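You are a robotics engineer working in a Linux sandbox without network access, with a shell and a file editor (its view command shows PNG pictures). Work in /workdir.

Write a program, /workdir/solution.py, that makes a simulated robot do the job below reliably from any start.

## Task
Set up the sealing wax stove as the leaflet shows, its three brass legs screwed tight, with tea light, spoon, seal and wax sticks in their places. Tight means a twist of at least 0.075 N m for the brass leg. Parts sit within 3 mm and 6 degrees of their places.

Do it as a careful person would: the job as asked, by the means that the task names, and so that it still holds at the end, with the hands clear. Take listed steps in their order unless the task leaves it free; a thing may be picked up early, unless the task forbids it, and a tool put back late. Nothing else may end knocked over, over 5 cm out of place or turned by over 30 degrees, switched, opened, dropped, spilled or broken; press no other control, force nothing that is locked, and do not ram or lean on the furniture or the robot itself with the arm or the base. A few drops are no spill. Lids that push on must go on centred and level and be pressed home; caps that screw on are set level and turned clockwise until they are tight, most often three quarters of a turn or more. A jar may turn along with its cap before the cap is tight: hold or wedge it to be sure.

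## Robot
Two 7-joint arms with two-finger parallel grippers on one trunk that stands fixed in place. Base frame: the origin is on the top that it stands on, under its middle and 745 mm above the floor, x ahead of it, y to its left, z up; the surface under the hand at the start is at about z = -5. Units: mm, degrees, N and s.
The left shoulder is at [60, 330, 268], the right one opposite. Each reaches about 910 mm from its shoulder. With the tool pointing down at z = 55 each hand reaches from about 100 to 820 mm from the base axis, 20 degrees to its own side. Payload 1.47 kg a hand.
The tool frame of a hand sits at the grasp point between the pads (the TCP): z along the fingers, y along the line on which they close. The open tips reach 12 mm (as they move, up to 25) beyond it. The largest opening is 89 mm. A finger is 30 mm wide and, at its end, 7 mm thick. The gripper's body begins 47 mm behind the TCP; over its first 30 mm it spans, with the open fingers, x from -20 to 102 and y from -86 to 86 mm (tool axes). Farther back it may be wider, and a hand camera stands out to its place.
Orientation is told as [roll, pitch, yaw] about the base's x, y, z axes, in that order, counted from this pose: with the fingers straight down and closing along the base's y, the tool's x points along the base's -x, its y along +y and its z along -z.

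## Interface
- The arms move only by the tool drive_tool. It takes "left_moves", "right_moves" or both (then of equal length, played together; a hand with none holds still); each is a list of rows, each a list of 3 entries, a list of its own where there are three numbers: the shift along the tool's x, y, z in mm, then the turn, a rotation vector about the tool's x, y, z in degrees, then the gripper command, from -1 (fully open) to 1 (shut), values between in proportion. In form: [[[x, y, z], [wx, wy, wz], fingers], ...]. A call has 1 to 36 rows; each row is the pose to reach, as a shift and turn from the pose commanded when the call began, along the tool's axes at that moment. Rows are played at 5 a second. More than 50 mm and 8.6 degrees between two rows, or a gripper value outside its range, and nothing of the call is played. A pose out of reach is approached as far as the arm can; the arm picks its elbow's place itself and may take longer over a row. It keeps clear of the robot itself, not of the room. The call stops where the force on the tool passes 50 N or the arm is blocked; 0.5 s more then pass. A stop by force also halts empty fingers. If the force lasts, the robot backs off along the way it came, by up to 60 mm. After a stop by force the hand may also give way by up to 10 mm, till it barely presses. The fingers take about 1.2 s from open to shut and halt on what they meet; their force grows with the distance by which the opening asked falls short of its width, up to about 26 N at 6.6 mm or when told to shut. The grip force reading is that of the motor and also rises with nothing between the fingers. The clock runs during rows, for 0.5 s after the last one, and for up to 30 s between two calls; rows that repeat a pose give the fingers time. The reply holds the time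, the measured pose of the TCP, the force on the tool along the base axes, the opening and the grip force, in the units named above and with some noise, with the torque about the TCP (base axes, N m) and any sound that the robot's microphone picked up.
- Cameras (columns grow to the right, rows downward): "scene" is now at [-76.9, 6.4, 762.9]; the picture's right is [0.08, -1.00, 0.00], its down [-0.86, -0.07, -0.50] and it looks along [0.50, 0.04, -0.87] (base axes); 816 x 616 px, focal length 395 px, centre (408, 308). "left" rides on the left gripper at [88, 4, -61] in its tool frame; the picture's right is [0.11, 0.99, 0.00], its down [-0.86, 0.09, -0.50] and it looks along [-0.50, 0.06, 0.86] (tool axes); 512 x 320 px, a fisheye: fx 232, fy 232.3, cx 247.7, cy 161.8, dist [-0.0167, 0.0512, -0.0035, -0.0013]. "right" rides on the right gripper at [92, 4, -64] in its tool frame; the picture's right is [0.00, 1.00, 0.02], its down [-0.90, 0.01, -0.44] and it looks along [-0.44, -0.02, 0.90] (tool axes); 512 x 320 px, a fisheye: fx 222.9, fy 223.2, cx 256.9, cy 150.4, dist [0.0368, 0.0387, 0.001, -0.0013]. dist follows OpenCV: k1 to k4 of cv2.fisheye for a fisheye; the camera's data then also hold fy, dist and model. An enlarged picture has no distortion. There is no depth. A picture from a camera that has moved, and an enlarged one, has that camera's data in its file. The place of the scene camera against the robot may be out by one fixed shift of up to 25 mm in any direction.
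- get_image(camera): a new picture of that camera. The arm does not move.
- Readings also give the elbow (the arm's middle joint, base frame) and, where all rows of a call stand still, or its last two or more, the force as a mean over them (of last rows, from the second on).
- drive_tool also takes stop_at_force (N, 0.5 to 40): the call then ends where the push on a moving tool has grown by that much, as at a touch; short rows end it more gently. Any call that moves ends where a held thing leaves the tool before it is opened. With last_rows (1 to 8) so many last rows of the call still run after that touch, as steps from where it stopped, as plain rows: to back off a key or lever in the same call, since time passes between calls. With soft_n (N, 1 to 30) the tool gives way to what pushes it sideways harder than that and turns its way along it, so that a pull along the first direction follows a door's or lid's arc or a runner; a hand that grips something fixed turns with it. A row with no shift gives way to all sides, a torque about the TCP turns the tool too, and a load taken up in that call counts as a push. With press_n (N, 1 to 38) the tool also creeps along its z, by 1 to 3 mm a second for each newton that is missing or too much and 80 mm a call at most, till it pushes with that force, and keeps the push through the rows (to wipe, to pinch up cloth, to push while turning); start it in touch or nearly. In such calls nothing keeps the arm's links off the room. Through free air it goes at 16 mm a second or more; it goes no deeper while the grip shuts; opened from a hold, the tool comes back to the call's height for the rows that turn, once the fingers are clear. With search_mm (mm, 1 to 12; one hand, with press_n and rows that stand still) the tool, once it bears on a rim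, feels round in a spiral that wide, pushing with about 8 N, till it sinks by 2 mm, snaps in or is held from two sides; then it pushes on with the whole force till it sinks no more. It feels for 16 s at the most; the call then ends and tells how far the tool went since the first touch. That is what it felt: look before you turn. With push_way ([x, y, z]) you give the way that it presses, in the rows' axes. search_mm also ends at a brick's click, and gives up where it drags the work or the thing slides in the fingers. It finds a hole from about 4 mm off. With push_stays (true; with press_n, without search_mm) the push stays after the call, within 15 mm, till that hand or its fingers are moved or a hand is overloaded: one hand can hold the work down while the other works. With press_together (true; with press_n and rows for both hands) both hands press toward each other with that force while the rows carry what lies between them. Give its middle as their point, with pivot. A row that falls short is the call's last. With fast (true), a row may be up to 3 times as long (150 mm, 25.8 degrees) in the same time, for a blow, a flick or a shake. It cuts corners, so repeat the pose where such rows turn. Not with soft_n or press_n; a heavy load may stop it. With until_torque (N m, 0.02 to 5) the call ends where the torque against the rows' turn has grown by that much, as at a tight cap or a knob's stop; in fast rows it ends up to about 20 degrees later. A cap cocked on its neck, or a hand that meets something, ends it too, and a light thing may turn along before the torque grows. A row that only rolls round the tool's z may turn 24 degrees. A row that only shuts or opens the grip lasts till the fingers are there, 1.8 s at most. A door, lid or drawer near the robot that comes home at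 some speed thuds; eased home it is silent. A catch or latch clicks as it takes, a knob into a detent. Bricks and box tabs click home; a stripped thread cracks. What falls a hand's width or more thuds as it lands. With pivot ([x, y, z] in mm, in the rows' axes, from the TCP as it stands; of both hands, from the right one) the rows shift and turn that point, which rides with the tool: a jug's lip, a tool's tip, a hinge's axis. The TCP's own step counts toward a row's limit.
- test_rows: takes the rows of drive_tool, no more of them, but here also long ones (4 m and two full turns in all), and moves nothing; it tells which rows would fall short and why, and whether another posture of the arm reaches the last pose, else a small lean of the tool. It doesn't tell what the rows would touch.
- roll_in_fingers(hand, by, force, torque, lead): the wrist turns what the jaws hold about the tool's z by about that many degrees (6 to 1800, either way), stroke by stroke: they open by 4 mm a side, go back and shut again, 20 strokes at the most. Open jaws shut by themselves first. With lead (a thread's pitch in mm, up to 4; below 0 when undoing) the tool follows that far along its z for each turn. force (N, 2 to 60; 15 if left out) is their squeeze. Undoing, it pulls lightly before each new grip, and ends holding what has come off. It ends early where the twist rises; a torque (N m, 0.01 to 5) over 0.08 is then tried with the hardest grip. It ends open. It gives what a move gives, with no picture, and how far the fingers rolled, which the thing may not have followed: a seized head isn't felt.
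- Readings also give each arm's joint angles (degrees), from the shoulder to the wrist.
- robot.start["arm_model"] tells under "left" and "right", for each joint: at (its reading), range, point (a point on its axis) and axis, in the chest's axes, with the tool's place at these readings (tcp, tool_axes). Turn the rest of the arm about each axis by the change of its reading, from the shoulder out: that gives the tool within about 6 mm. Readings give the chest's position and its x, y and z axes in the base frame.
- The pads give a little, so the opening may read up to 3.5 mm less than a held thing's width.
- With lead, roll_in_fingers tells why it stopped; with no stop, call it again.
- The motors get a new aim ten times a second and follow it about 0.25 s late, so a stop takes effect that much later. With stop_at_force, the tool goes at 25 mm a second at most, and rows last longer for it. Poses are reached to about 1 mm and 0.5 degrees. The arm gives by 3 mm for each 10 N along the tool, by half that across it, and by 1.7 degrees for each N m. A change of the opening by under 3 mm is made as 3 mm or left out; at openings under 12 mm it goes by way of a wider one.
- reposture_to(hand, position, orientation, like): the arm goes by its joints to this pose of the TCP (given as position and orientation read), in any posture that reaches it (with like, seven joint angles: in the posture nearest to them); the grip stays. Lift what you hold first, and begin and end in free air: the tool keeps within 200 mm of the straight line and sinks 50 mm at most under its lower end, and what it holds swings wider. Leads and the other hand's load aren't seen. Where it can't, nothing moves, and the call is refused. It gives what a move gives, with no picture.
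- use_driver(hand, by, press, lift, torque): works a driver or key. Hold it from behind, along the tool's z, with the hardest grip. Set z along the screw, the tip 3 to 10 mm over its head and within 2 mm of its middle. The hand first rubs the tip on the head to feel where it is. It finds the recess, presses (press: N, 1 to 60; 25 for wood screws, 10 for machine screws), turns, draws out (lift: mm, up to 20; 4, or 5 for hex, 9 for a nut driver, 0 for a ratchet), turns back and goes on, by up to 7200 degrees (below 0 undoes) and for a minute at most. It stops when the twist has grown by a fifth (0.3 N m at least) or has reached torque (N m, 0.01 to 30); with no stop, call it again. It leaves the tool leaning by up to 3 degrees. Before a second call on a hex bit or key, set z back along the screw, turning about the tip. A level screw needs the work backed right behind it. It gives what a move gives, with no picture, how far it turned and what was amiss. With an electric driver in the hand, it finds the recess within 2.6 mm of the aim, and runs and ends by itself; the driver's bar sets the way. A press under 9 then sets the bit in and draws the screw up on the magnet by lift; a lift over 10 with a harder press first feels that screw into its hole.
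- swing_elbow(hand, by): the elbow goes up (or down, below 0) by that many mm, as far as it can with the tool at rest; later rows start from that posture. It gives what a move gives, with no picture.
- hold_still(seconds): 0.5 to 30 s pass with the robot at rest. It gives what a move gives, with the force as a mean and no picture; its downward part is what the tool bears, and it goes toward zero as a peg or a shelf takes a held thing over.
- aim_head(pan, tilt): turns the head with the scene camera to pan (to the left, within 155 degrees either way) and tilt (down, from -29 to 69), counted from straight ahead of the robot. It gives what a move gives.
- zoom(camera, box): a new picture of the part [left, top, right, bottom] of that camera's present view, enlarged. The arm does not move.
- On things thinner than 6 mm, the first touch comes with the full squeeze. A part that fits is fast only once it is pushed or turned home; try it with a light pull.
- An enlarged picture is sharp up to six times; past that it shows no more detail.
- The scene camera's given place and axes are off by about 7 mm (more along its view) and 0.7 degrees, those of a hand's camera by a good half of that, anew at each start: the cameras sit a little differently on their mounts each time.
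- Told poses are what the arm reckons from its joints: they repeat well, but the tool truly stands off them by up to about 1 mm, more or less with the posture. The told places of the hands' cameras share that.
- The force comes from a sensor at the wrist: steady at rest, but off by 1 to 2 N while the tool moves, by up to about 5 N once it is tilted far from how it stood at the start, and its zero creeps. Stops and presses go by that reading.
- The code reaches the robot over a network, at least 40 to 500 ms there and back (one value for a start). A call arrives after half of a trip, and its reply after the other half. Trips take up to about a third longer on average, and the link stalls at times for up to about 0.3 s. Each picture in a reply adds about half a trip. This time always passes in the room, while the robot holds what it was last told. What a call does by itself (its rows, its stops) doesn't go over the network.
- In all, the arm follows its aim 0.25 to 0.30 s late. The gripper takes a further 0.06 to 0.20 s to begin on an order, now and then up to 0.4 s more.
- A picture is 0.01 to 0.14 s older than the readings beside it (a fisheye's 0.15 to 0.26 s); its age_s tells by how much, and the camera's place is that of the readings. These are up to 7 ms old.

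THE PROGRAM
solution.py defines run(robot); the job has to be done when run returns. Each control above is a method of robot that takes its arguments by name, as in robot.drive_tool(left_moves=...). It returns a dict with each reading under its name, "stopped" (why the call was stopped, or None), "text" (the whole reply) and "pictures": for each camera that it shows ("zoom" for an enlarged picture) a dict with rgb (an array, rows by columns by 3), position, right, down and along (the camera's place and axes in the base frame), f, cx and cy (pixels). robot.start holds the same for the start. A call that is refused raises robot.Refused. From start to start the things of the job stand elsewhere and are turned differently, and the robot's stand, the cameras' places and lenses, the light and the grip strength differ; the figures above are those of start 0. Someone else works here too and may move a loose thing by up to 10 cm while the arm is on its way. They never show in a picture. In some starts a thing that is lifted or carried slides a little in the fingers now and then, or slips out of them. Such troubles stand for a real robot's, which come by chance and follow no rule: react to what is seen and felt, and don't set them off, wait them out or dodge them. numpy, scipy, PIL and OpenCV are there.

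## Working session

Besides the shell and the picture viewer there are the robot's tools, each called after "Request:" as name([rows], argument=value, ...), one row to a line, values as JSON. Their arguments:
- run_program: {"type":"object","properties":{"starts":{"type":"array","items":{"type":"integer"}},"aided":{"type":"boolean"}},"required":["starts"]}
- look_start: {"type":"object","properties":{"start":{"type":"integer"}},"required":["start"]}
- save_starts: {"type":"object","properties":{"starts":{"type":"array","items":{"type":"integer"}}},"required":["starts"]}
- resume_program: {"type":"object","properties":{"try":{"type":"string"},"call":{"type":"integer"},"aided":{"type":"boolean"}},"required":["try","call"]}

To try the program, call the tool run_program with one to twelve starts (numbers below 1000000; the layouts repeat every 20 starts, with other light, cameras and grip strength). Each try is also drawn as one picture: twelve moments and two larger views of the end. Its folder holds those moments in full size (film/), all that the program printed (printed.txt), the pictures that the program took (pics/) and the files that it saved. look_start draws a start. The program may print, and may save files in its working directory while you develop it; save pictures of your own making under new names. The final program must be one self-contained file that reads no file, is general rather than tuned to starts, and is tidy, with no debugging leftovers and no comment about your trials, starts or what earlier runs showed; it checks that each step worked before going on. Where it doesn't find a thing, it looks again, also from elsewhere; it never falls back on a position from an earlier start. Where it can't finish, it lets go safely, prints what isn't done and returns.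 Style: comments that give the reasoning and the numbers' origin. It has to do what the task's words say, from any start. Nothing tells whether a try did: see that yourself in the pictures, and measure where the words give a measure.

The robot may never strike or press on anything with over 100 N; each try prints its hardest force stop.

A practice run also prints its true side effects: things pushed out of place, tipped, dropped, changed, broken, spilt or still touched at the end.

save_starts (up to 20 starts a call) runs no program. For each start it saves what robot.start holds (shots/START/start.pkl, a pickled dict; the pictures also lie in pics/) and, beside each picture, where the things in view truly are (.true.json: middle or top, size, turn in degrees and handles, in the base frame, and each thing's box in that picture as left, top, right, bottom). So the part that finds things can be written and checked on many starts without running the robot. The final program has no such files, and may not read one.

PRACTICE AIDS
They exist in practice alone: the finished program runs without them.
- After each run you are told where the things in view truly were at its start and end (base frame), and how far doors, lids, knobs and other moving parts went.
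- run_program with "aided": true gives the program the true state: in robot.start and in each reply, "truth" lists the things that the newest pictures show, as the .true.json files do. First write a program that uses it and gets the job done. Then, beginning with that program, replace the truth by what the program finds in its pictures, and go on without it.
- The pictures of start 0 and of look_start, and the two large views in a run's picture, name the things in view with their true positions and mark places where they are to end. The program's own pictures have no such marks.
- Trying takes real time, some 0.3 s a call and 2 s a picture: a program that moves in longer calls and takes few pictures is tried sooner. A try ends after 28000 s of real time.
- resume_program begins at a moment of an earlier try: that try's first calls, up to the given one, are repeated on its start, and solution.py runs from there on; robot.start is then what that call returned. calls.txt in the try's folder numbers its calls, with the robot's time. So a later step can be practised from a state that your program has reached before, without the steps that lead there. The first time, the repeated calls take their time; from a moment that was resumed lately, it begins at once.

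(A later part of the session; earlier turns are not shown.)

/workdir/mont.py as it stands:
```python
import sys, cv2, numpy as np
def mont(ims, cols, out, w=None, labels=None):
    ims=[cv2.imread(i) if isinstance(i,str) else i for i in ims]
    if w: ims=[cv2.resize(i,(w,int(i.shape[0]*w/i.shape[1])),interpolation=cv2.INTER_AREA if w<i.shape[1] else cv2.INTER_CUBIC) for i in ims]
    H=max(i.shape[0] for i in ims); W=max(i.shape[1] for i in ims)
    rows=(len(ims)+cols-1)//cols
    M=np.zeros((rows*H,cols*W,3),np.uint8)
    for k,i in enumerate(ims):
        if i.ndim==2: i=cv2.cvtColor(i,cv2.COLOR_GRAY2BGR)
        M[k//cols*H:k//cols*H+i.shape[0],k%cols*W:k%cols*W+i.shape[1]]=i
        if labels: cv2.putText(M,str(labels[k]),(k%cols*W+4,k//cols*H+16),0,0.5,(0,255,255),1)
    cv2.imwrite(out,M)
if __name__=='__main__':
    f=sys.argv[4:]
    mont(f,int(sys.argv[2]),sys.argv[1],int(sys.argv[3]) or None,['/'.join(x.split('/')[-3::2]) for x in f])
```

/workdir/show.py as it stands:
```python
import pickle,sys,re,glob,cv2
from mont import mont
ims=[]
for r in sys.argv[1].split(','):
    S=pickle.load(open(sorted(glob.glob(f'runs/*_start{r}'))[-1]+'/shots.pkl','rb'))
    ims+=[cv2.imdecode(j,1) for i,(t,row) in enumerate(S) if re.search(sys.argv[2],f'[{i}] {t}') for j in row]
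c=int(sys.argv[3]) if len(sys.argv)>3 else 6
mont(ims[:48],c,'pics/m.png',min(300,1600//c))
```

```bash
cd /workdir && grep -E "^#[0-9]+ (pick|put|TROUBLE|GIVING|CRASH|REFUSED|replan|gone|\[[0-9]+\] (found|locate|still))" runs/019_start124/log.txt | sed -E 's/ open .*//; s/ +/ /g' | cut -c1-110 | head -120
```

```text
#45 [0] found seal 0.81 [211.6 -59.3 46.2] tilt 0.1 err [-0.4 0.7 0.2] tt 0
#45 [1] found red wax stick 0.77 [ 254.1 -283.9 46.8] tilt 0.1 err [-0.9 0.1 -0.2] tt 0
#45 [2] found brass leg 0.85 [198.2 10.7 16.6] tilt 90.0 err [-0.8 0.7 -0.4] tt 90
#45 [3] found brass leg 0.85 [260.1 228.9 16.6] tilt 90.0 err [-0.9 0.9 -0.4] tt 90
#45 [4] found brass leg 0.83 [139.3 -95.6 5.5] tilt 90.0 err [-0.7 0.4 -0.5] tt 90
#45 [5] found blue wax stick 0.73 [ 232.7 -327.5 46.8] tilt 0.2 err [-1.3 -0.5 -0.2] tt 0
#45 [6] found spoon 0.69 [ 377.6 -245.9 21.6] tilt 2.0 err [-0.4 -0.9 -0.4] tt 2
#78 [7] found seal 0.81 [211.7 -59.3 46.1] tilt 0.1 err [-0.3 0.7 0.1] tt 0
#78 [8] found brass leg 0.85 [259.8 227.9 16.6] tilt 90.0 err [-0.2 0.9 -0.4] tt 90
#78 [9] found red wax stick 0.77 [ 254.1 -283.9 46.8] tilt 0.1 err [-0.9 0.1 -0.2] tt 0
#78 [10] found brass leg 0.84 [197.7 9.9 16.6] tilt 90.0 err [-0.3 0.9 -0.4] tt 90
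#78 [11] found brass leg 0.83 [139.4 -95.6 5.5] tilt 90.0 err [-0.6 0.4 -0.5] tt 90
#78 [12] found blue wax stick 0.73 [ 232.7 -327.5 46.8] tilt 0.2 err [-1.3 -0.5 -0.2] tt 0
#78 [13] found spoon 0.69 [ 377.6 -245.9 21.6] tilt 1.9 err [-0.4 -0.9 -0.4] tt 2
#116 [14] found tea light 0.60 [473.2 -99.9 17.1] tilt 0.3 err [0.2 0.1 0.1] tt 0
#172 [15] found stove ring 0.37 [365. 278.7 3.7] tilt 12.3 err [-4. -0.3 -6.3] tt 9
#180 [16] locate brass leg 0.78 [260.3 227.4 16.7] tilt 89.7 err [ 0.3 0.4 -0.3] tt 90
#180 pick brass leg left [275.72 223.18 37.67] [ 0. 59.69 -15.48]
#192 put brass leg False [341.35 99.26 50.88] [ -0. -30. 160.]
#214 [19] locate brass leg 0.77 [321.7 106.7 34.8] tilt 0.0 err [-0.3 0.7 -0.2] tt 0
#214 pick brass leg left [321.67 106.69 53.33] [ 0.02 0.03 -103.11]
#224 put brass leg True [304.69 20.43 73.81] [ 0. -0. 151.07]
#270 [22] locate brass leg 0.80 [198.2 9.8 16.6] tilt 89.8 err [ 0.2 0.8 -0.4] tt 90
#270 pick brass leg left [201.61 15.64 41.87] [ 16.86 -26.82 146.89]
#281 put brass leg False [340.2 124.91 35.44] [-0. 62. 45.]
#308 [25] locate brass leg 0.71 [322.6 106.7 34.8] tilt 0.2 err [-0.4 0.7 -0.2] tt 0
#308 pick brass leg left [322.58 106.63 53.35] [ -0.09 0.16 -104.62]
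#319 put brass leg True [333.81 -27.91 73.81] [ -0. -0. -148.93]
#369 [28] locate brass leg 0.70 [140.4 -95.9 5.4] tilt 90.6 err [ 0.4 0.1 -0.6] tt 90
#369 pick brass leg left [ 149. -111.42 29.92] [-20.98 43.71 -97.5 ]
#386 put brass leg False [387.74 163.2 51.01] [ 0. -45. -115.]
#410 [31] locate brass leg 0.77 [376.2 140.4 34.8] tilt 0.2 err [ 0.2 0.4 -0.2] tt 0
#410 pick brass leg left [376.1 140.43 53.34] [ 0.01 -0.18 15.85]
#422 put brass leg True [277.39 -28.96 73.81] [ -0. -0. -148.93]
#425 TROUBLE the brass leg slipped
#434 [33] found brass leg 0.75 [329.4 58.9 34.8] tilt 0.1 err [-0.6 0.9 -0.2] tt 0
#441 [34] locate brass leg 0.73 [329.4 58.9 34.8] tilt 0.1 err [-0.6 0.9 -0.2] tt 0
#441 pick brass leg left [329.42 58.88 53.34] [ 0.04 -0.07 -87.55]
#453 put brass leg True [277.39 -28.96 73.81] [ -0. -0. -148.93]
#509 [38] locate tea light 0.65 [ 472.7 -100. 17.4] tilt 1.4 err [-0.3 0. 0.4] tt 0
#509 pick tea light right [465.32 -96.09 43.87] [ 0.23 1.37 -28.31]
#520 put tea light True [313.17 -16.5 56.39] [ 0. -0. 151.07]
#565 [44] locate stove ring 0.47 [368.4 280.1 9.7] tilt 9.1 err [-0.6 0.1 -0.3] tt 9
#565 pick stove ring left [368.36 281.97 21.52] [ 1.97 8.83 104.43]
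#577 put stove ring True [305.29 -12.15 88.6 ] [ -0. -0. -163.93]
#614 [48] locate spoon 0.72 [ 378.4 -244.7 20.6] tilt 1.3 err [-0.6 0.3 -0.4] tt 1
#614 pick spoon right [ 381.84 -281.33 40.17] [-1.26 -0.09 96.07]
#626 put spoon False [365.86 168.69 41.27] [ 0. 8. -120.]
#650 [51] locate spoon 0.77 [349.4 139.4 17.1] tilt 8.1 err [-0.6 0.4 1.1] tt 8
#650 pick spoon left [337.45 119.18 40.51] [ 0.96 8.08 -119.53]
#662 put spoon True [306.36 -68.92 108.25] [ -0. 0. -88.93]
#721 [56] locate seal 0.74 [211.9 -59.4 46.2] tilt 0.1 err [-0.1 0.6 0.2] tt 0
#721 pick seal right [211.98 -59.42 79.44] [ 0.02 0.11 -14.63]
#732 put seal True [ 281.42 -129.91 93.38] [ -0. -0. -163.93]
#775 [61] locate red wax stick 0.63 [ 254.7 -283.6 46.8] tilt 0.4 err [-0.3 0.4 -0.2] tt 0
#775 pick red wax stick right [ 254.97 -283.66 95.6 ] [ -0.1 -0.37 179.03]
#786 put red wax stick True [ 340.61 -108.32 102.08] [ -0. -0. -178.93]
#844 [68] locate red wax stick 0.43 [ 340.5 -105.5 52.9] tilt 0.1 err [-0.5 0.5 -0.1] tt 0
#844 pick red wax stick right [ 340.52 -105.54 93.98] [0.04 0.08 0.77]
#856 put red wax stick True [ 340.61 -108.32 94.36] [ -0. -0. -178.93]
#915 [75] locate red wax stick 0.53 [ 345.7 -103.4 44.7] tilt 0.1 err [ 4.7 2.6 -8.3] tt 0
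#915 pick red wax stick right [ 345.61 -103.49 85.72] [ 0.11 -0.05 -3.4 ]
#923 TROUBLE the red wax stick is no longer where it was
#933 [77] locate blue wax stick 0.73 [ 233.6 -327.1 46.8] tilt 0.2 err [-0.4 -0.1 -0.2] tt 0
#933 pick blue wax stick right [ 238.91 -324.82 86.58] [ -0.11 -24.82 -155.85]
#944 put blue wax stick True [ 347.1 -139.86 93.05] [ -0. -25. -178.93]
#949 TROUBLE the blue wax stick slipped
#957 [79] found blue wax stick 0.78 [ 322.3 -184.1 46.8] tilt 0.2 err [-0.7 -0.1 -0.2] tt 0
#964 [80] locate blue wax stick 0.73 [ 322.6 -183.9 46.8] tilt 0.2 err [-0.4 0.1 -0.2] tt 0
#964 pick blue wax stick right [ 322.62 -184.1 95.58] [0.21 0.04 4.71]
#977 put blue wax stick True [ 341.2 -139.97 102.08] [ -0. -0. -178.93]
#1034 [87] locate blue wax stick 0.63 [ 340.9 -137.4 52.6] tilt 0.4 err [-0.1 -0.4 -0.4] tt 0
#1034 pick blue wax stick right [ 340.72 -137.11 101.42] [ 0.22 -0.3 -91.21]
#1045 put blue wax stick True [ 341.2 -139.97 102.08] [ -0. -0. -178.93]
#1104 [94] locate blue wax stick 0.71 [ 340.9 -137.6 52.6] tilt 0.2 err [-0.1 0.4 -0.4] tt 0
#1104 pick blue wax stick right [ 341.06 -147.58 93.69] [ 0.21 0.05 89.97]
#1116 put blue wax stick True [ 351.2 -139.78 94.36] [ -0. -0. -178.93]
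#1162 [100] locate blue wax stick 0.64 [ 340.8 -137.3 52.8] tilt 0.4 err [-0.2 -0.3 -0.2] tt 0
#1162 pick blue wax stick right [ 340.62 -137.01 93.85] [ 0.29 -0.32 -92.88]
#1173 put blue wax stick True [ 341.2 -139.97 94.36] [ -0. -0. -178.93]
#1230 [107] locate blue wax stick 0.64 [ 341.2 -137.3 52.8] tilt 0.4 err [ 0.2 0.7 -0.2] tt 0
#1230 pick blue wax stick right [ 340.57 -147.14 93.89] [-0.34 0.24 87.66]
#1241 put blue wax stick True [ 351.2 -139.78 94.36] [ -0. -0. -178.93]
#1290 [112] locate red wax stick 0.61 [ 340.2 -106.1 52.5] tilt 0.6 err [-0.8 -0.1 -0.5] tt 0
#1290 pick red wax stick right [ 340.58 -105.97 93.51] [-0.16 0.61 6.03]
#1302 put red wax stick True [ 340.61 -108.32 94.36] [ -0. -0. -178.93]
#1346 [118] locate red wax stick 0.38 [ 340.1 -105.3 52.9] tilt 0.3 err [-0.9 0.7 -0.1] tt 0
#1356 [119] found red wax stick 0.53 [ 331.3 -104.4 67.2] tilt 1.8 err [-9.7 1.6 14.2] tt 0
#1364 [120] locate red wax stick 0.52 [ 340.7 -105.3 52.7] tilt 0.7 err [-0.3 0.7 -0.3] tt 0
#1364 pick red wax stick right [ 350.37 -105.88 93.82] [ -0.55 0.39 178.71]
#1376 put red wax stick True [ 350.61 -108.14 94.36] [ -0. -0. -178.93]
#1418 [125] still spoon 0.38 [306. -48.9 81.7] tilt 0.0 err [-0. -1.9 0.7] tt 0
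#1428 [127] still seal 0.26 [ 281.4 -129.9 60.1] tilt 0.0 err [ 0.4 -1.9 0.1] tt 0
#1439 [129] still red wax stick 0.32 [ 340.6 -108.3 53.3] tilt 0.0 err [ 0.6 -2.3 0.3] tt 0
#1455 [133] still blue wax stick 0.18 [ 341.2 -140. 53.3] tilt 0.0 err [-0.8 -2. 0.3] tt 0
#1475 [136] locate red wax stick 0.57 [ 340.2 -105.2 52.9] tilt 0.8 err [ 0.2 0.8 -0.1] tt 0
#1475 pick red wax stick right [ 339.7 -105.82 107.44] [ -0.63 0.52 -179.97]
#1486 put red wax stick True [ 340.61 -108.32 107.87] [ -0. -0. -178.93]
#1528 [141] still spoon 0.39 [306. -48.9 81.7] tilt 0.0 err [-0. -1.9 0.7] tt 0
#1540 [144] still seal 0.30 [ 281.4 -129.9 60.1] tilt 0.0 err [ 0.4 -1.9 0.1] tt 0
#1548 [146] still red wax stick 0.36 [ 340.6 -108.3 53.3] tilt 0.0 err [-0.4 -2.3 0.3] tt 0
#1556 [148] still blue wax stick 0.24 [ 341.2 -140. 53.3] tilt 0.0 err [-0.8 -2. 0.3] tt 0
```

```bash
cd /workdir && grep -E "^#[0-9]+ (put .*True|line up|short of seat|twist|seated\?|TROUBLE)" runs/019_start124/log.txt | sed -E 's/ open .*//; s/ +/ /g' | cut -c1-100 | head -36; awk '$1>=474 && $1<=500 || $1>=422 && $1<=425' runs/019_start124/log.txt | cut -c1-230
```

```text
#200 line up 0.41 0.52
#224 put brass leg True [304.69 20.43 73.81] [ 0. -0. 151.07]
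#238 line up 1.68 0.12
#242 short of seat 3.50
#259 twist [0.14 0.16 0.12 0.14 0.14 0.04 0.14] 0.12
#289 line up 0.85 0.16
#319 put brass leg True [333.81 -27.91 73.81] [ -0. -0. -148.93]
#333 line up 1.13 0.14
#337 short of seat 3.44
#354 twist [0.14 0.09 0.14 0.11 0.12 0.15 0.1 ] 0.12
#395 line up 0.24 0.23
#422 put brass leg True [277.39 -28.96 73.81] [ -0. -0. -148.93]
#425 TROUBLE the brass leg slipped
#453 put brass leg True [277.39 -28.96 73.81] [ -0. -0. -148.93]
#465 line up 2.24 0.16
#474 line up 0.51 0.32
#478 short of seat 3.59
#495 twist [0.12 0.15 0.05 0.12 0.14 0.1 0.1 ] 0.10
#520 put tea light True [313.17 -16.5 56.39] [ 0. -0. 151.07]
#533 line up 1.34 0.25
#538 short of seat 0.90
#547 seated? [-1.04 1.96 1.27] 0.47
#553 seated? [-1.14 2.12 0.81] 1.06
#556 seated? [-1.11 2.06 0.74] 1.02
#577 put stove ring True [305.29 -12.15 88.6 ] [ -0. -0. -163.93]
#591 line up 1.78 0.66
#595 short of seat -0.04
#605 seated? [-0.63 2.36 -0.13] 0.51
#634 line up 0.21 0.16
#662 put spoon True [306.36 -68.92 108.25] [ -0. 0. -88.93]
#682 line up 2.40 0.51
#699 line up 0.17 0.22
#702 short of seat -0.77
#714 seated? [-0.63 1.83 -0.9 ] 1.26
#732 put seal True [ 281.42 -129.91 93.38] [ -0. -0. -163.93]
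#750 line up 1.83 0.25
    422 drive l 974.0 [376.0, 140.4, 155.3] [-0.2, -0.1, 15.8] F [-0.5, -0.1, -0.9] [0.0, -0.05, 0.0] w 14.0 25.2 q7 -132.7   
    423 repos l 976.0 [351.8, 97.9, 157.3] [-0.4, 0.1, 64.8] F [-0.6, 0.1, -1.2] [-0.03, -0.08, 0.01] w 14.0 25.3 q7 -76.3 dq 0  
    424 repos l 978.0 [327.1, 57.2, 160.5] [0.2, 0.2, 112.8] F [-0.4, -0.1, -0.3] [0.01, -0.03, 0.0] w 3.6 0.0 q7 -22.2 dq 3 ['heard: thud', 'stopped (left hand): the held thing left the tool'] S
    474 repos r 1052.5 [410.1, -331.7, 326.5] [-0.3, -0.2, 142.6] F [-0.8, -0.3, 0.2] [0.04, -0.11, 0.02] w 88.8 0.0 q7 36.9 dq 0  
    475 drive l 1054.1 [276.2, -27.2, 94.9] [0.3, -0.4, -148.9] F [-0.7, 0.1, -0.8] [-0.02, -0.08, 0.01] w 13.7 25.0 q7 89.8   
    476 drive l 1055.3 [275.9, -28.2, 93.3] [0.3, -0.4, -148.8] F [-0.4, 0.1, -0.8] [-0.03, -0.04, 0.01] w 13.7 25.9 q7 89.9   
    477 drive l 1058.6 [276.1, -27.4, 78.6] [0.2, -0.4, -148.8] F [-0.5, 0.4, 0.1] [-0.02, 0.0, 0.01] w 13.7 25.2 q7 90.2  ['stopped in row 14 (left hand): touch'] S
    478 drive l 1059.8 [276.1, -27.4, 78.6] [0.2, -0.4, -148.8] F [-0.3, 0.4, 0.0] [-0.03, 0.0, 0.0] w 13.7 25.2 q7 90.2  ['stopped in row 3 (left hand): touch'] S
    479 drive l 1063.4 [276.4, -27.0, 78.4] [0.2, -0.7, 121.3] F [-0.1, 0.4, 0.0] [-0.04, -0.02, -0.01] w 13.7 25.4 q7 1.3   
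    480 drive l 1064.8 [276.4, -27.0, 78.3] [0.2, -0.7, 121.3] F [-0.2, 0.2, -0.2] [-0.03, -0.02, 0.0] w 23.5 0.1 q7 1.2   
    481 drive l 1065.9 [276.1, -27.1, 77.6] [-0.2, -0.4, 121.3] F [-0.3, 0.4, -0.4] [-0.06, -0.02, 0.01] w 23.5 0.0 q7 2.0   
    482 drive l 1067.1 [276.2, -27.0, 77.6] [-0.2, -0.4, 121.3] F [-0.3, 0.4, -0.4] [-0.05, -0.02, 0.01] w 23.5 0.1 q7 1.9   
    483 roll_ l 1129.4 [276.4, -27.3, 74.3] [-0.1, -0.9, -39.4] F [-0.3, 0.3, -0.5] [-0.05, -0.03, 0.0] w 21.6 0.1 q7 -155.2  ['fingers rolled: 1060.0', 'strokes: 7'] 
    484 roll_ l 1153.0 [276.6, -27.1, 74.0] [-0.2, 0.0, 74.9] F [-0.6, 0.3, -0.8] [-0.04, -0.07, 0.01] w 21.6 0.1 q7 -42.2  ['fingers rolled: 108.0', 'strokes: 3', 'stopped: the twist at the wrist rose to the torque asked for'] S
    485 drive l 1154.1 [276.5, -27.1, 74.0] [-0.2, 0.0, 74.9] F [-0.7, 0.3, -0.8] [-0.05, -0.08, 0.01] w 21.6 0.1 q7 -42.2   
    487 drive l 1158.0 [276.6, -27.1, 73.9] [-0.2, 0.0, 74.9] F [-0.5, 0.2, -0.8] [-0.04, -0.06, 0.02] w 13.7 28.4 q7 -42.2   
    488 drive l 1159.2 [276.7, -27.0, 73.9] [-0.1, 0.1, 68.3] F [-0.6, 0.3, -0.3] [-0.05, -0.05, 0.13] w 13.7 27.9 q7 -49.0   
    489 drive l 1160.3 [276.7, -27.0, 73.9] [0.0, 0.1, 61.4] F [-0.3, 0.5, -0.5] [-0.08, -0.05, 0.16] w 14.0 28.2 q7 -55.9   
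    490 drive l 1161.5 [276.8, -26.9, 73.5] [-0.1, 0.0, 54.3] F [0.1, 2.9, 0.7] [-0.06, 0.07, 0.06] w 14.0 27.7 q7 -62.8   
    491 drive l 1162.7 [276.8, -27.1, 73.6] [-0.1, 0.1, 47.2] F [-0.2, 0.5, -0.5] [-0.08, -0.04, 0.13] w 13.7 27.6 q7 -69.8   
    492 drive l 1163.7 [276.9, -27.1, 73.6] [-0.1, 0.0, 40.5] F [2.2, -0.4, -0.4] [-0.02, -0.05, 0.15] w 14.0 27.9 q7 -76.5   
    493 drive l 1164.9 [276.8, -27.2, 73.6] [-0.2, 0.0, 33.1] F [2.3, -0.3, -0.6] [-0.05, -0.03, 0.11] w 14.0 28.1 q7 -83.7   
    494 drive l 1166.1 [276.8, -27.4, 73.6] [-0.1, 0.0, 26.5] F [0.2, 0.3, 0.0] [-0.06, -0.01, 0.11] w 14.0 28.0 q7 -90.2   
    495 drive l 1167.5 [276.8, -27.4, 73.6] [-0.1, 0.0, 26.0] F [-0.1, 0.4, -0.4] [-0.06, -0.01, 0.01] w 22.7 0.1 q7 -90.7   
    496 drive l 1168.7 [276.8, -27.4, 73.5] [-0.1, 0.0, 26.0] F [-0.3, 0.3, -0.4] [-0.05, -0.02, 0.0] w 29.7 0.0 q7 -90.7   
    497 drive l 1171.0 [276.4, -26.9, 107.9] [-0.1, 0.0, 26.0] F [-0.3, 0.7, -0.6] [-0.11, -0.03, 0.01] w 29.7 0.0 q7 -94.7   
    498 drive l 1172.5 [276.6, -27.1, 163.3] [-0.1, 0.0, 26.0] F [-0.5, 0.3, -0.6] [-0.05, -0.05, 0.01] w 29.7 0.1 q7 -98.7   
    500 repos l 1174.4 [410.8, 330.7, 326.3] [-0.1, 0.3, 81.6] F [-0.1, 0.4, 0.0] [-0.04, -0.01, 0.01] w 29.7 0.0 q7 -98.4 dq 1  
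```

```bash
cd /workdir && for d in runs/019_*; do echo -n "${d: -3} still: "; grep -E "\] still" $d/log.txt | head -4 | sed -E 's/.* ([0-9.]+) \[.*tilt.*/\1/' | tr '\n' ' '; echo -n " twist: "; grep twist $d/log.txt | grep '^#' | awk '{printf "%s ",$NF}'; echo -n " seated: "; grep -E "\] seated" $d/log.txt | head -14 | sed -E 's/.*seated (...).* ([0-9.]+) \[.*tilt.*/\1\2/' | tr '\n' ' '; echo; done; grep -B8 "fingers missed" runs/019_start126/log.txt | cut -c1-200; grep -E "^#" runs/019_start126/log.txt | grep -A32 "pick seal" | head -48| sed -E 's/ +/ /g' | cut -c1-130
```

```text
121 still: 0.70 0.54 0.81 0.74  twist: 0.12 0.13 0.12  seated: tea0.52 sto0.59 spo0.56 sea0.59 red0.55 blu0.75 
123 still: 0.64 0.50 0.40 0.67  twist: 0.12 0.10 0.10  seated: tea0.44 sto0.64 spo0.57 sea0.57 red0.81 blu0.77 red0.51 
124 still: 0.38 0.26 0.32 0.18  twist: 0.12 0.12 0.10  seated: tea0.51 tea0.48 tea0.47 sto0.58 spo0.60 sea0.62 sea0.61 red0.49 red0.43 red0.49 red0.42 red0.44 red0.48 blu0.64 
126 still: 0.58 0.38 0.58 0.47  twist: 0.13 0.14 0.16  seated: tea0.49 sto0.55 spo0.49 sea0.59 red0.39 blu0.64 sea0.55 
127 still: 0.71 0.53 0.57 0.67  twist: 0.13 0.12 0.10  seated: tea0.46 sto0.58 spo0.69 sea0.56 red0.54 blu0.73 
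128 still:  twist: 0.10 0.11 0.12  seated: tea0.48 sto0.60 spo0.57 
130 still: 0.51 0.29 0.41 0.33  twist: 0.11 0.10 0.11  seated: tea0.48 sto0.61 spo0.50 sea0.61 red0.63 blu0.71 sea0.55 red0.78 blu0.70 
132 still:  twist: 0.15 0.14  seated: 
133 still: 0.66 0.53 0.53 0.70  twist: 0.14 0.15 0.14  seated: tea0.48 sto0.59 spo0.56 sea0.57 red0.45 blu0.59 
135 still:  twist:  seated: 
136 still: 0.36 0.61 0.67 0.75  twist: 0.15 0.15 0.16  seated: tea0.47 sto0.56 spo0.59 sea0.66 red0.77 red0.72 blu0.73 spo0.61 
139 still: 0.67 0.57 0.73 0.71  twist: 0.10 0.12 0.11  seated: tea0.52 sto0.60 spo0.61 sea0.62 red0.77 blu0.74 
#87 [19] near brass leg 0.17 [238.2 158.1  10.4] tilt 89.2 err [-45.8  34.1   0.4] tt 90
    88 drive r 222.4 [241.3, 170.3, 52.8] [-16.8, -26.3, -31.6] F [-0.1, -0.2, 0.0] [0.02, -0.04, 0.05] w 22.9 0.0 q7 -55.2   
    89 drive r 223.8 [242.1, 169.9, 52.7] [-16.8, -26.3, -31.7] F [-0.1, -0.2, 0.1] [0.02, -0.03, 0.04] w 22.9 0.1 q7 -55.2   
    90 drive r 226.3 [238.5, 166.9, 35.2] [-16.7, -26.3, -31.7] F [0.1, -0.2, -0.1] [0.02, -0.01, 0.02] w 22.9 0.0 q7 -54.2   
    91 drive r 227.8 [238.5, 166.8, 35.1] [-16.7, -26.3, -31.7] F [0.0, -0.2, -0.2] [0.02, -0.03, 0.03] w 3.6 0.0 q7 -54.2   
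    92 drive r 229.3 [238.4, 166.8, 35.1] [-16.7, -26.3, -31.7] F [-0.1, -0.2, 0.0] [0.02, -0.03, 0.03] w 22.9 0.0 q7 -54.2   
    93 drive r 231.0 [241.5, 169.4, 52.8] [-16.7, -26.3, -31.7] F [0.0, -0.1, 0.0] [0.01, -0.03, 0.03] w 22.9 0.1 q7 -55.1   
    94 drive r 233.0 [232.1, 187.5, 112.3] [-16.7, -26.3, -31.6] F [-0.1, -0.2, -0.2] [0.02, -0.04, 0.04] w 22.9 0.0 q7 -56.9   
#94 TROUBLE the fingers missed the brass leg
#571 pick seal left [ 220.43 -287.45 75.99] [ 0.01 0.06 115.46] open 39.69 q [77.21 35.89 -2.55 75.54 1.61 68.55 10. ]
#580 [53] near seal 0.66 [ 220.1 -288.1 41.5] tilt 0.1 err [-0.9 -0.1 0.5] tt 0
#586 put seal True [ 309.57 -155.26 90.79] [ -0. 0. -174.57] open 39.69 q [ 63.6 16.35 -0.91 102.94 0.29 60.7 68. ]
#600 [54] held seal 0.28 [ 310.6 -155.1 73.7] tilt 2.9 err [ 0.6 1.9 -0.3] tt 5
#600 true slide [ 0.1 2.1 -1. ] tilt 5 nominal 0.1
#600 grip change [ 0.73 0.01 -0.32] [-0.29 3.03 0.25] kept 0.26 slid 0.28 own 1.35
#600 line up 0.91 2.95
#611 [55] held seal 0.27 [ 309.6 -155.9 73.1] tilt 0.2 err [0.6 1.1 0.1] tt 5
#611 true slide [ 0.2 1.9 -0.2] tilt 5 nominal 2.8
#611 grip change [ 0.54 -0.07 -0.16] [-0.03 -0.12 0.01] kept 0.27 slid 0.30 own 1.00
#611 line up 0.45 0.17
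#615 short of seat 5.66
#616 short of seat after search 3.96
#626 [56] held seal 0.40 [ 306.3 -156.4 72.4] tilt 3.7 err [ 0.3 -0.4 0.4] tt 4
#626 true slide [-0.1 0. -2.9] tilt 4 nominal 3.0
#626 grip change [-0.6 0.26 -2.64] [ 0.78 -3.59 -0.08] kept 0.32 slid 0.40 own 1.29
#626 line up 3.30 3.74
#636 [57] held seal 0.40 [ 307.1 -156.8 69. ] tilt 0.6 err [ 0.1 -0.8 0. ] tt 1
#636 true slide [ 0.1 -0.2 -3.1] tilt 1 nominal 0.6
#636 grip change [-0.25 -0.1 -0.04] [0.08 0.03 0. ] kept 0.40 slid 0.40 own 1.00
#636 line up 4.98 0.55
#646 [58] held seal 0.40 [ 307.1 -156.6 69.6] tilt 0.5 err [ 0.1 -0.6 0.6] tt 1
#646 true slide [ 0.1 -0.2 -2.5] tilt 1 nominal 0.6
#646 grip change [-0.15 -0.1 0.02] [0.03 0.04 0. ] kept 0.40 slid 0.40 own 1.00
#646 line up 4.47 0.50
#656 [59] held seal 0.40 [ 307.1 -156.5 69.3] tilt 0.5 err [ 0.1 -0.5 0.3] tt 1
#656 true slide [ 0.1 -0.1 -2.6] tilt 1 nominal 0.6
#656 grip change [ 0.2 -0.07 0.16] [ 0.02 -0.04 -0. ] kept 0.40 slid 0.40 own 0.98
#656 line up 4.66 0.54
#659 short of seat 6.59
#660 short of seat after search 3.79
#670 [60] held seal 0.24 [ 309. -151.8 71.7] tilt 2.7 err [ 1. -2.8 0.7] tt 8
#670 true slide [-0.4 -2.3 -5.8] tilt 8 nominal 0.5
--
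#743 pick seal right [ 459.93 -135.27 75.99] [ 0.01 0.03 179.21] open 39.69 q [ 37.09 -1.11 -11.07 127.36 -0.29 53.71 27. ]
#748 [68] near seal 0.69 [ 460.1 -135.1 41.5] tilt 0.0 err [0.1 0.9 0.5] tt 0
#754 put seal True [ 309.57 -155.26 90.79] [ 0. 0. -159.57] open 39.69 q [ 37.93 -30.59 -2.77 152.01 -1.65 58.56 16. ]
#770 [69] held seal 0.42 [ 309. -156.7 73.1] tilt 0.1 err [ 0. -0.7 0.1] tt 0
#770 true slide [-0.7 0.3 0.6] tilt 0 nominal 0.1
#770 grip change [-0.2 -0.34 0.47] [ 0.21 -0.04 -0.01] kept 0.42 slid 0.42 own 1.01
#770 line up 1.50 0.12
#774 short of seat -0.66
#783 [70] seated seal 0.59 [ 309.1 -153.5 56. ] tilt 0.2 err [ 0.1 0.5 -0. ] tt 0
#783 seated? [-0.51 1.74 -0.27] 0.17
#793 [71] locate red wax stick 0.67 [ 265.6 -326.9 42.2] tilt 0.3 err [-0.4 0.1 0.2] tt 0
#793 pick red wax stick right [ 266.53 -317.18 84.94] [ 0.04 0.31 -95.83] open 26.86 q [ 35.52 -64.07 -29.05 166.27 -26.48 76. -55
#799 [72] near red wax stick 0.72 [ 265.6 -326.6 42.2] tilt 0.3 err [-0.4 0.4 0.2] tt 0
#805 put red wax stick True [ 380.36 -126.72 91.77] [ -0. 0. -174.57] open 26.86 q [ 30.39 -15.17 1.9 138.12 0.59 57.04 26.5 ]
```

```bash
cd /workdir && awk '$1>=612 && $1<=617 || $1>=627 && $1<=628 || $1>=637 && $1<=637 || $1>=657 && $1<=661 || $1>=583 && $1<=592' runs/019_start126/log.txt | cut -c1-330; python show.py 126 "\[(54|56|60|69|19)\]" 6
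```

```text
    583 drive l 1354.5 [220.6, -287.4, 75.7] [0.0, -0.2, 115.7] F [0.5, 0.5, 0.5] [-0.08, 0.07, 0.0] w 39.9 0.0 q7 11.0   
    584 drive l 1356.2 [220.6, -287.4, 75.9] [0.0, -0.1, 115.7] F [0.6, 0.5, 0.9] [-0.08, 0.07, 0.0] w 23.5 26.2 q7 11.0   
    585 drive l 1358.5 [220.3, -287.2, 110.3] [0.0, -0.2, 115.7] F [0.7, 0.5, -0.1] [-0.08, 0.11, -0.01] w 23.5 25.7 q7 11.1   
    586 drive l 1360.4 [220.8, -287.1, 175.6] [0.0, -0.2, 115.7] F [0.9, 0.5, -0.2] [-0.09, 0.12, -0.01] w 23.5 26.0 q7 11.2   
    587 repos l 1361.8 [241.8, -254.2, 178.8] [-0.1, -0.1, 132.7] F [0.6, 0.4, -0.1] [-0.06, 0.08, -0.02] w 23.5 25.8 q7 26.2 dq 1  
    588 repos l 1363.0 [264.4, -220.8, 181.6] [-0.1, 0.0, 150.3] F [0.6, 0.9, 0.2] [-0.13, 0.09, 0.0] w 23.5 25.9 q7 39.7 dq 1  
    589 repos l 1364.2 [287.5, -187.7, 184.3] [0.0, 0.0, 168.0] F [1.1, 0.0, -0.3] [0.0, 0.16, -0.01] w 23.5 26.2 q7 53.2 dq 3  
    590 repos l 1365.4 [309.4, -154.8, 187.5] [0.0, -0.3, -174.8] F [0.7, 0.5, 0.3] [-0.07, 0.09, -0.01] w 23.5 25.2 q7 67.9 dq 1  
    591 drive l 1369.5 [309.9, -154.7, 107.8] [0.0, -0.1, -174.6] F [1.1, 0.4, 0.0] [-0.06, 0.16, -0.01] w 23.5 25.2 q7 68.4   
    612 drive l 1397.5 [310.7, -154.3, 107.0] [-0.2, -2.8, -174.6] F [0.7, 0.5, -0.1] [-0.07, 0.09, 0.01] w 23.5 25.9 q7 65.6   
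    613 drive l 1398.8 [310.5, -155.4, 107.6] [-0.2, -2.8, -174.6] F [0.9, 0.6, 0.1] [-0.1, 0.13, -0.01] w 23.5 25.9 q7 65.7   
    614 drive l 1401.8 [310.0, -154.8, 96.0] [-0.3, -2.9, -174.6] F [0.6, 0.8, 0.9] [-0.06, 0.1, -0.02] w 23.5 25.4 q7 65.7  ['stopped in row 11 (left hand): touch'] S
    615 drive l 1403.3 [310.0, -154.7, 96.0] [-0.3, -2.9, -174.6] F [0.6, 0.9, 0.8] [-0.06, 0.09, -0.01] w 23.5 24.8 q7 65.7  ['stopped in row 4 (left hand): touch'] S
    616 drive l 1420.6 [310.7, -157.2, 94.3] [-0.5, -2.6, -173.6] F [1.3, 5.6, 6.6] [0.17, 0.08, 0.0] w 23.5 25.5 q7 67.2  ['the left tool went since the first touch: [0.6, -2.4, -1.8]'] 
    617 drive l 1422.3 [307.5, -156.0, 103.9] [-0.2, -3.0, -173.6] F [0.7, 0.7, -0.3] [-0.11, 0.1, -0.01] w 23.5 25.7 q7 67.1   
    627 drive l 1433.1 [306.6, -156.0, 100.4] [0.6, 0.2, -172.8] F [0.6, 0.3, -0.1] [-0.05, 0.08, 0.0] w 23.5 26.1 q7 70.7   
    637 drive l 1443.7 [306.7, -156.0, 101.2] [0.6, 0.1, -171.8] F [0.8, 0.3, -0.1] [-0.05, 0.12, -0.01] w 23.5 25.3 q7 71.6   
    657 drive l 1465.0 [306.8, -155.7, 100.7] [0.6, 0.1, -169.8] F [0.7, 0.3, 0.0] [-0.07, 0.1, -0.01] w 23.5 25.5 q7 73.5   
    658 drive l 1467.3 [306.9, -155.9, 94.4] [0.6, 0.1, -169.8] F [0.6, 0.7, 0.7] [-0.08, 0.08, -0.01] w 23.5 25.3 q7 73.6  ['stopped in row 8 (left hand): touch'] S
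    659 drive l 1468.7 [307.3, -155.9, 94.4] [0.6, 0.3, -170.1] F [0.5, 0.9, 1.0] [-0.06, 0.06, -0.01] w 23.5 25.3 q7 73.5  ['stopped in row 4 (left hand): touch'] S
    660 drive l 1486.0 [306.1, -155.0, 91.6] [1.6, 0.6, -170.1] F [2.1, -1.5, 5.7] [-0.23, 0.05, 0.01] w 23.1 24.9 q7 73.7  ['the left tool went since the first touch: [-1.0, 1.0, -2.8]'] 
    661 drive l 1487.7 [308.7, -151.3, 99.8] [-0.1, 0.5, -169.7] F [0.4, 0.2, -0.1] [-0.04, 0.06, -0.01] w 23.1 24.9 q7 74.1   
```

View /workdir/pics/m.png

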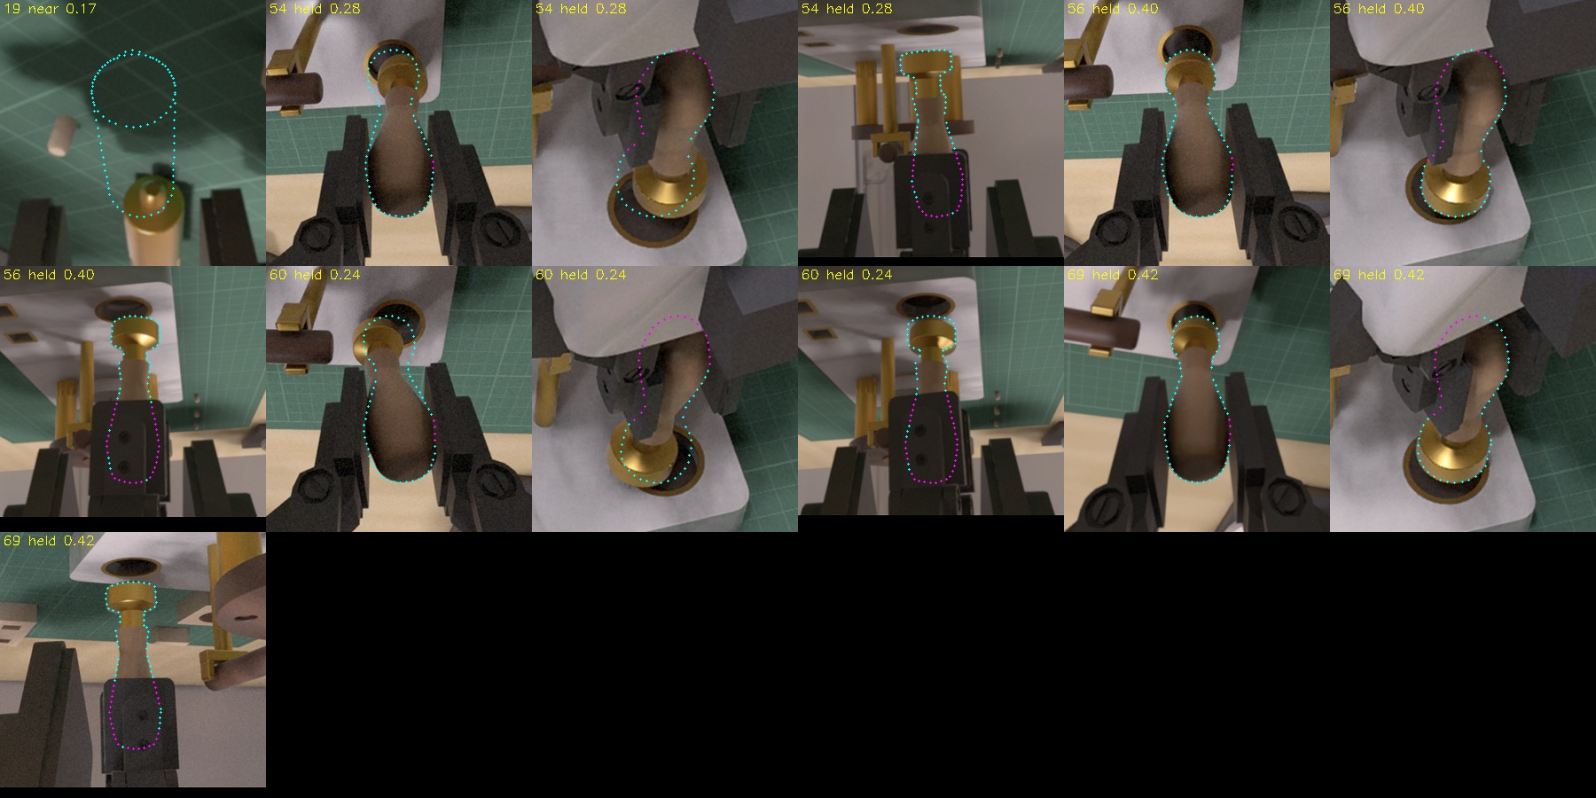

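```bash
cd /workdir && cat > x9.py <<'E'
import re,glob,sys,collections,numpy as np
D=collections.defaultdict(list)
for f in glob.glob('runs/%s_*/log.txt'%sys.argv[1]):
    for l in open(f):
        m=re.match(r'#\d+ \[(\d+)\] (\w+) ([a-z ]+) ([\d.]+) \[.*\] tilt ([\d.]+) err \[(.*)\] tt (\d+)',l)
        if m: D[m[2],m[3][-5:],int(m[7])>45].append((float(m[4]),np.linalg.norm(np.array(m[6].split(),float)),f.split('start')[1][:-8]+':'+m[1]))
for k in sorted(D):
    if k[0] in sys.argv[2]:
        lim=dict(found=15,held=2).get(k[0],3.5); g=sorted(x for x in D[k] if x[1]<lim); b=sorted((x for x in D[k] if x[1]>=lim),reverse=True)
        print(*k,len(g),'good:',*['%.2f'%x[0] for x in g[:4]],'med %.2f'%np.median([x[0] for x in g] or [0]),'| bad:',*['%.2f/%.0f@%s'%x for x in b[:4]])
E
python x9.py 019 "near held locate found seated"; grep '!' /tmp/drops.txt | grep -v "no hand can look" | cut -c1-220 | head -20
```

```text
found  ring False 24 good: 0.37 0.38 0.46 0.46 med 0.61 | bad:
found light False 21 good: 0.59 0.59 0.60 0.72 med 0.80 | bad:
found s leg False 2 good: 0.75 0.81 med 0.78 | bad:
found s leg True 72 good: 0.62 0.62 0.74 0.74 med 0.82 | bad:
found seal False 18 good: 0.60 0.60 0.75 0.76 med 0.78 | bad: 0.82/17@132:1
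found seal True 4 good: 0.60 0.61 0.74 0.78 med 0.68 | bad:
found spoon False 23 good: 0.63 0.63 0.63 0.67 med 0.72 | bad:
found stick False 45 good: 0.59 0.59 0.59 0.59 med 0.75 | bad: 0.53/17@124:119
held  ring False 9 good: 0.34 0.37 0.38 0.39 med 0.39 | bad: 0.38/2@130:46 0.38/2@124:46 0.35/2@130:45
held light False 10 good: 0.44 0.44 0.45 0.45 med 0.46 | bad: 0.45/2@130:41
held s leg False 64 good: 0.32 0.32 0.38 0.39 med 0.51 | bad: 0.59/3@128:33 0.44/2@124:37 0.42/2@124:36
held s leg True 7 good: 0.45 0.52 0.53 0.53 med 0.53 | bad:
held seal False 19 good: 0.27 0.40 0.40 0.40 med 0.42 | bad: 0.32/3@126:61 0.29/4@126:63 0.28/3@126:62 0.28/2@126:54
held seal True 1 good: 0.34 med 0.34 | bad:
held spoon False 13 good: 0.35 0.35 0.35 0.37 med 0.43 | bad: 0.44/2@124:54 0.44/2@124:53
held stick False 20 good: 0.53 0.56 0.56 0.57 med 0.60 | bad: 0.66/3@124:82 0.66/2@124:90 0.65/2@124:96 0.64/3@124:103
locate  ring False 13 good: 0.45 0.47 0.52 0.53 med 0.57 | bad:
locate light False 10 good: 0.65 0.70 0.74 0.79 med 0.80 | bad:
locate s leg False 34 good: 0.63 0.64 0.64 0.68 med 0.75 | bad:
locate s leg True 52 good: 0.60 0.63 0.63 0.65 med 0.81 | bad:
locate seal False 12 good: 0.51 0.52 0.59 0.63 med 0.65 | bad:
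locate seal True 10 good: 0.53 0.55 0.59 0.62 med 0.62 | bad:
locate spoon False 13 good: 0.55 0.60 0.67 0.70 med 0.72 | bad:
locate stick False 28 good: 0.38 0.43 0.45 0.52 med 0.64 | bad: 0.53/10@124:75
near  ring False 13 good: 0.50 0.51 0.54 0.56 med 0.60 | bad:
near light False 10 good: 0.65 0.71 0.78 0.78 med 0.80 | bad:
near s leg False 34 good: 0.67 0.76 0.77 0.77 med 0.79 | bad:
near s leg True 42 good: 0.26 0.32 0.34 0.46 med 0.82 | bad: 0.17/57@126:19 0.13/56@128:29 0.05/62@139:19 0.04/78@130:19
near seal False 12 good: 0.49 0.63 0.66 0.66 med 0.69 | bad:
near seal True 4 good: 0.50 0.59 0.62 0.67 med 0.60 | bad:
near spoon False 13 good: 0.39 0.42 0.45 0.45 med 0.54 | bad:
near stick False 27 good: 0.59 0.64 0.69 0.70 med 0.78 | bad: 0.78/12@124:76
seated  ring False 10 good: 0.55 0.56 0.58 0.58 med 0.59 | bad:
seated light False 12 good: 0.44 0.46 0.47 0.47 med 0.48 | bad:
seated seal False 14 good: 0.55 0.55 0.56 0.57 med 0.59 | bad:
seated spoon False 14 good: 0.49 0.50 0.56 0.56 med 0.59 | bad:
seated stick False 53 good: 0.33 0.39 0.39 0.42 med 0.65 | bad:
8 11s room38 [ -5. -29.   7.] !replan legL27>62@110 legL0>0@114
11 25s room32 [-259.  -44.  -14.] legL44 !replan !replan !replan !replan !replan !the left arm does not keep to its way legL59>29@79 legL0>0@121
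15 10s room23 [-113.   -4.  -14.] seaL0>0@101 !no hand can bring the brass leg to its seat !no hand can bring the brass leg to its seat !no hand can bring the brass leg to its seat !no hand can bring the brass leg to its
28 541s room7 [27. -2.  7.] !replan legR0>0@137lie legL0>0@93lie legL0>0@93lie legL0>0@93lie legL0>0@93lie legL0>0@93lie legL0>0@93lie legL0>0@93lie legL0>0@93lie legL0>0@93lie legL0>0@93lie legL0>0@93lie legL0>0@93lie l
30 31s room40 [-77.  86. -14.] legR27 !replan !replan !replan>62@258 legR0>0@121
84 74s room12 [110. -69.  -9.] seaL0 !replan !replan !replan !replan !replan !the left arm does not keep to its way>0@618lie seaR44>45@100 seaR0>0@120
88 20s room7 [  64. -197.  -20.] !replan seaL29>29@121lie seaL65>24@149 seaR0>0@114
95 54s room9 [-141.  -49.   -9.] seaL0>90@220 !no clear way for the left arm seaL0>0@113
108 8s room40 [39.  5.  5.] !replan redR44>45@101 redR0>0@114
111 12s room40 [264. -80. -16.] bluR0>0@101 !no hand can bring the red wax stick to its seat !no hand can bring the red wax stick to its seat !no hand can bring the red wax stick to its seat !no hand can bring the red wa
115 9s room21 [244. -41. -16.] bluR0>0@93 !no hand can bring the red wax stick to its seat !no hand can bring the red wax stick to its seat redR59>29@70 redR0>0@113
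116 30s room18 [245. -59. -16.] bluR24>25@104 !no hand can bring the red wax stick to its seat redR0>0@363lie redL44>45@87 redR0>0@123
123 9s room30 [244. -39. -16.] !no hand can bring the blue wax stick to its seat !no hand can bring the blue wax stick to its seat !no hand can bring the blue wax stick to its seat !no hand can bring the blue wax stick t
128 6s room40 [269. -74. -16.] !replan bluR44>45@80 bluR0>0@114
132 4s room8 [282. -49. -16.] !no hand can bring the blue wax stick to its seat !no hand can bring the blue wax stick to its seat !no hand can bring the blue wax stick to its seat !no hand can bring the blue wax stick to
133 21s room4 [133.  33. -17.] bluL14 !replan !replan !replan !replan !replan !the left arm does not keep to its way>14@321lie bluR27>62@149 bluR25>24@115
148 3s room40 [-123.   66.  -13.] !replan ligL0>0@114
168 2s room40 [-252.   37.  -16.] !replan rinL0>0@114
188 3s room40 [186. 114. -14.] !replan spoR16>24@114
193 4s room13 [128.  33. -14.] !no hand can bring the spoon to its seat !no hand can bring the spoon to its seat !no hand can bring the spoon to its seat !no hand can bring the spoon to its seat !no hand can bring the sp
```

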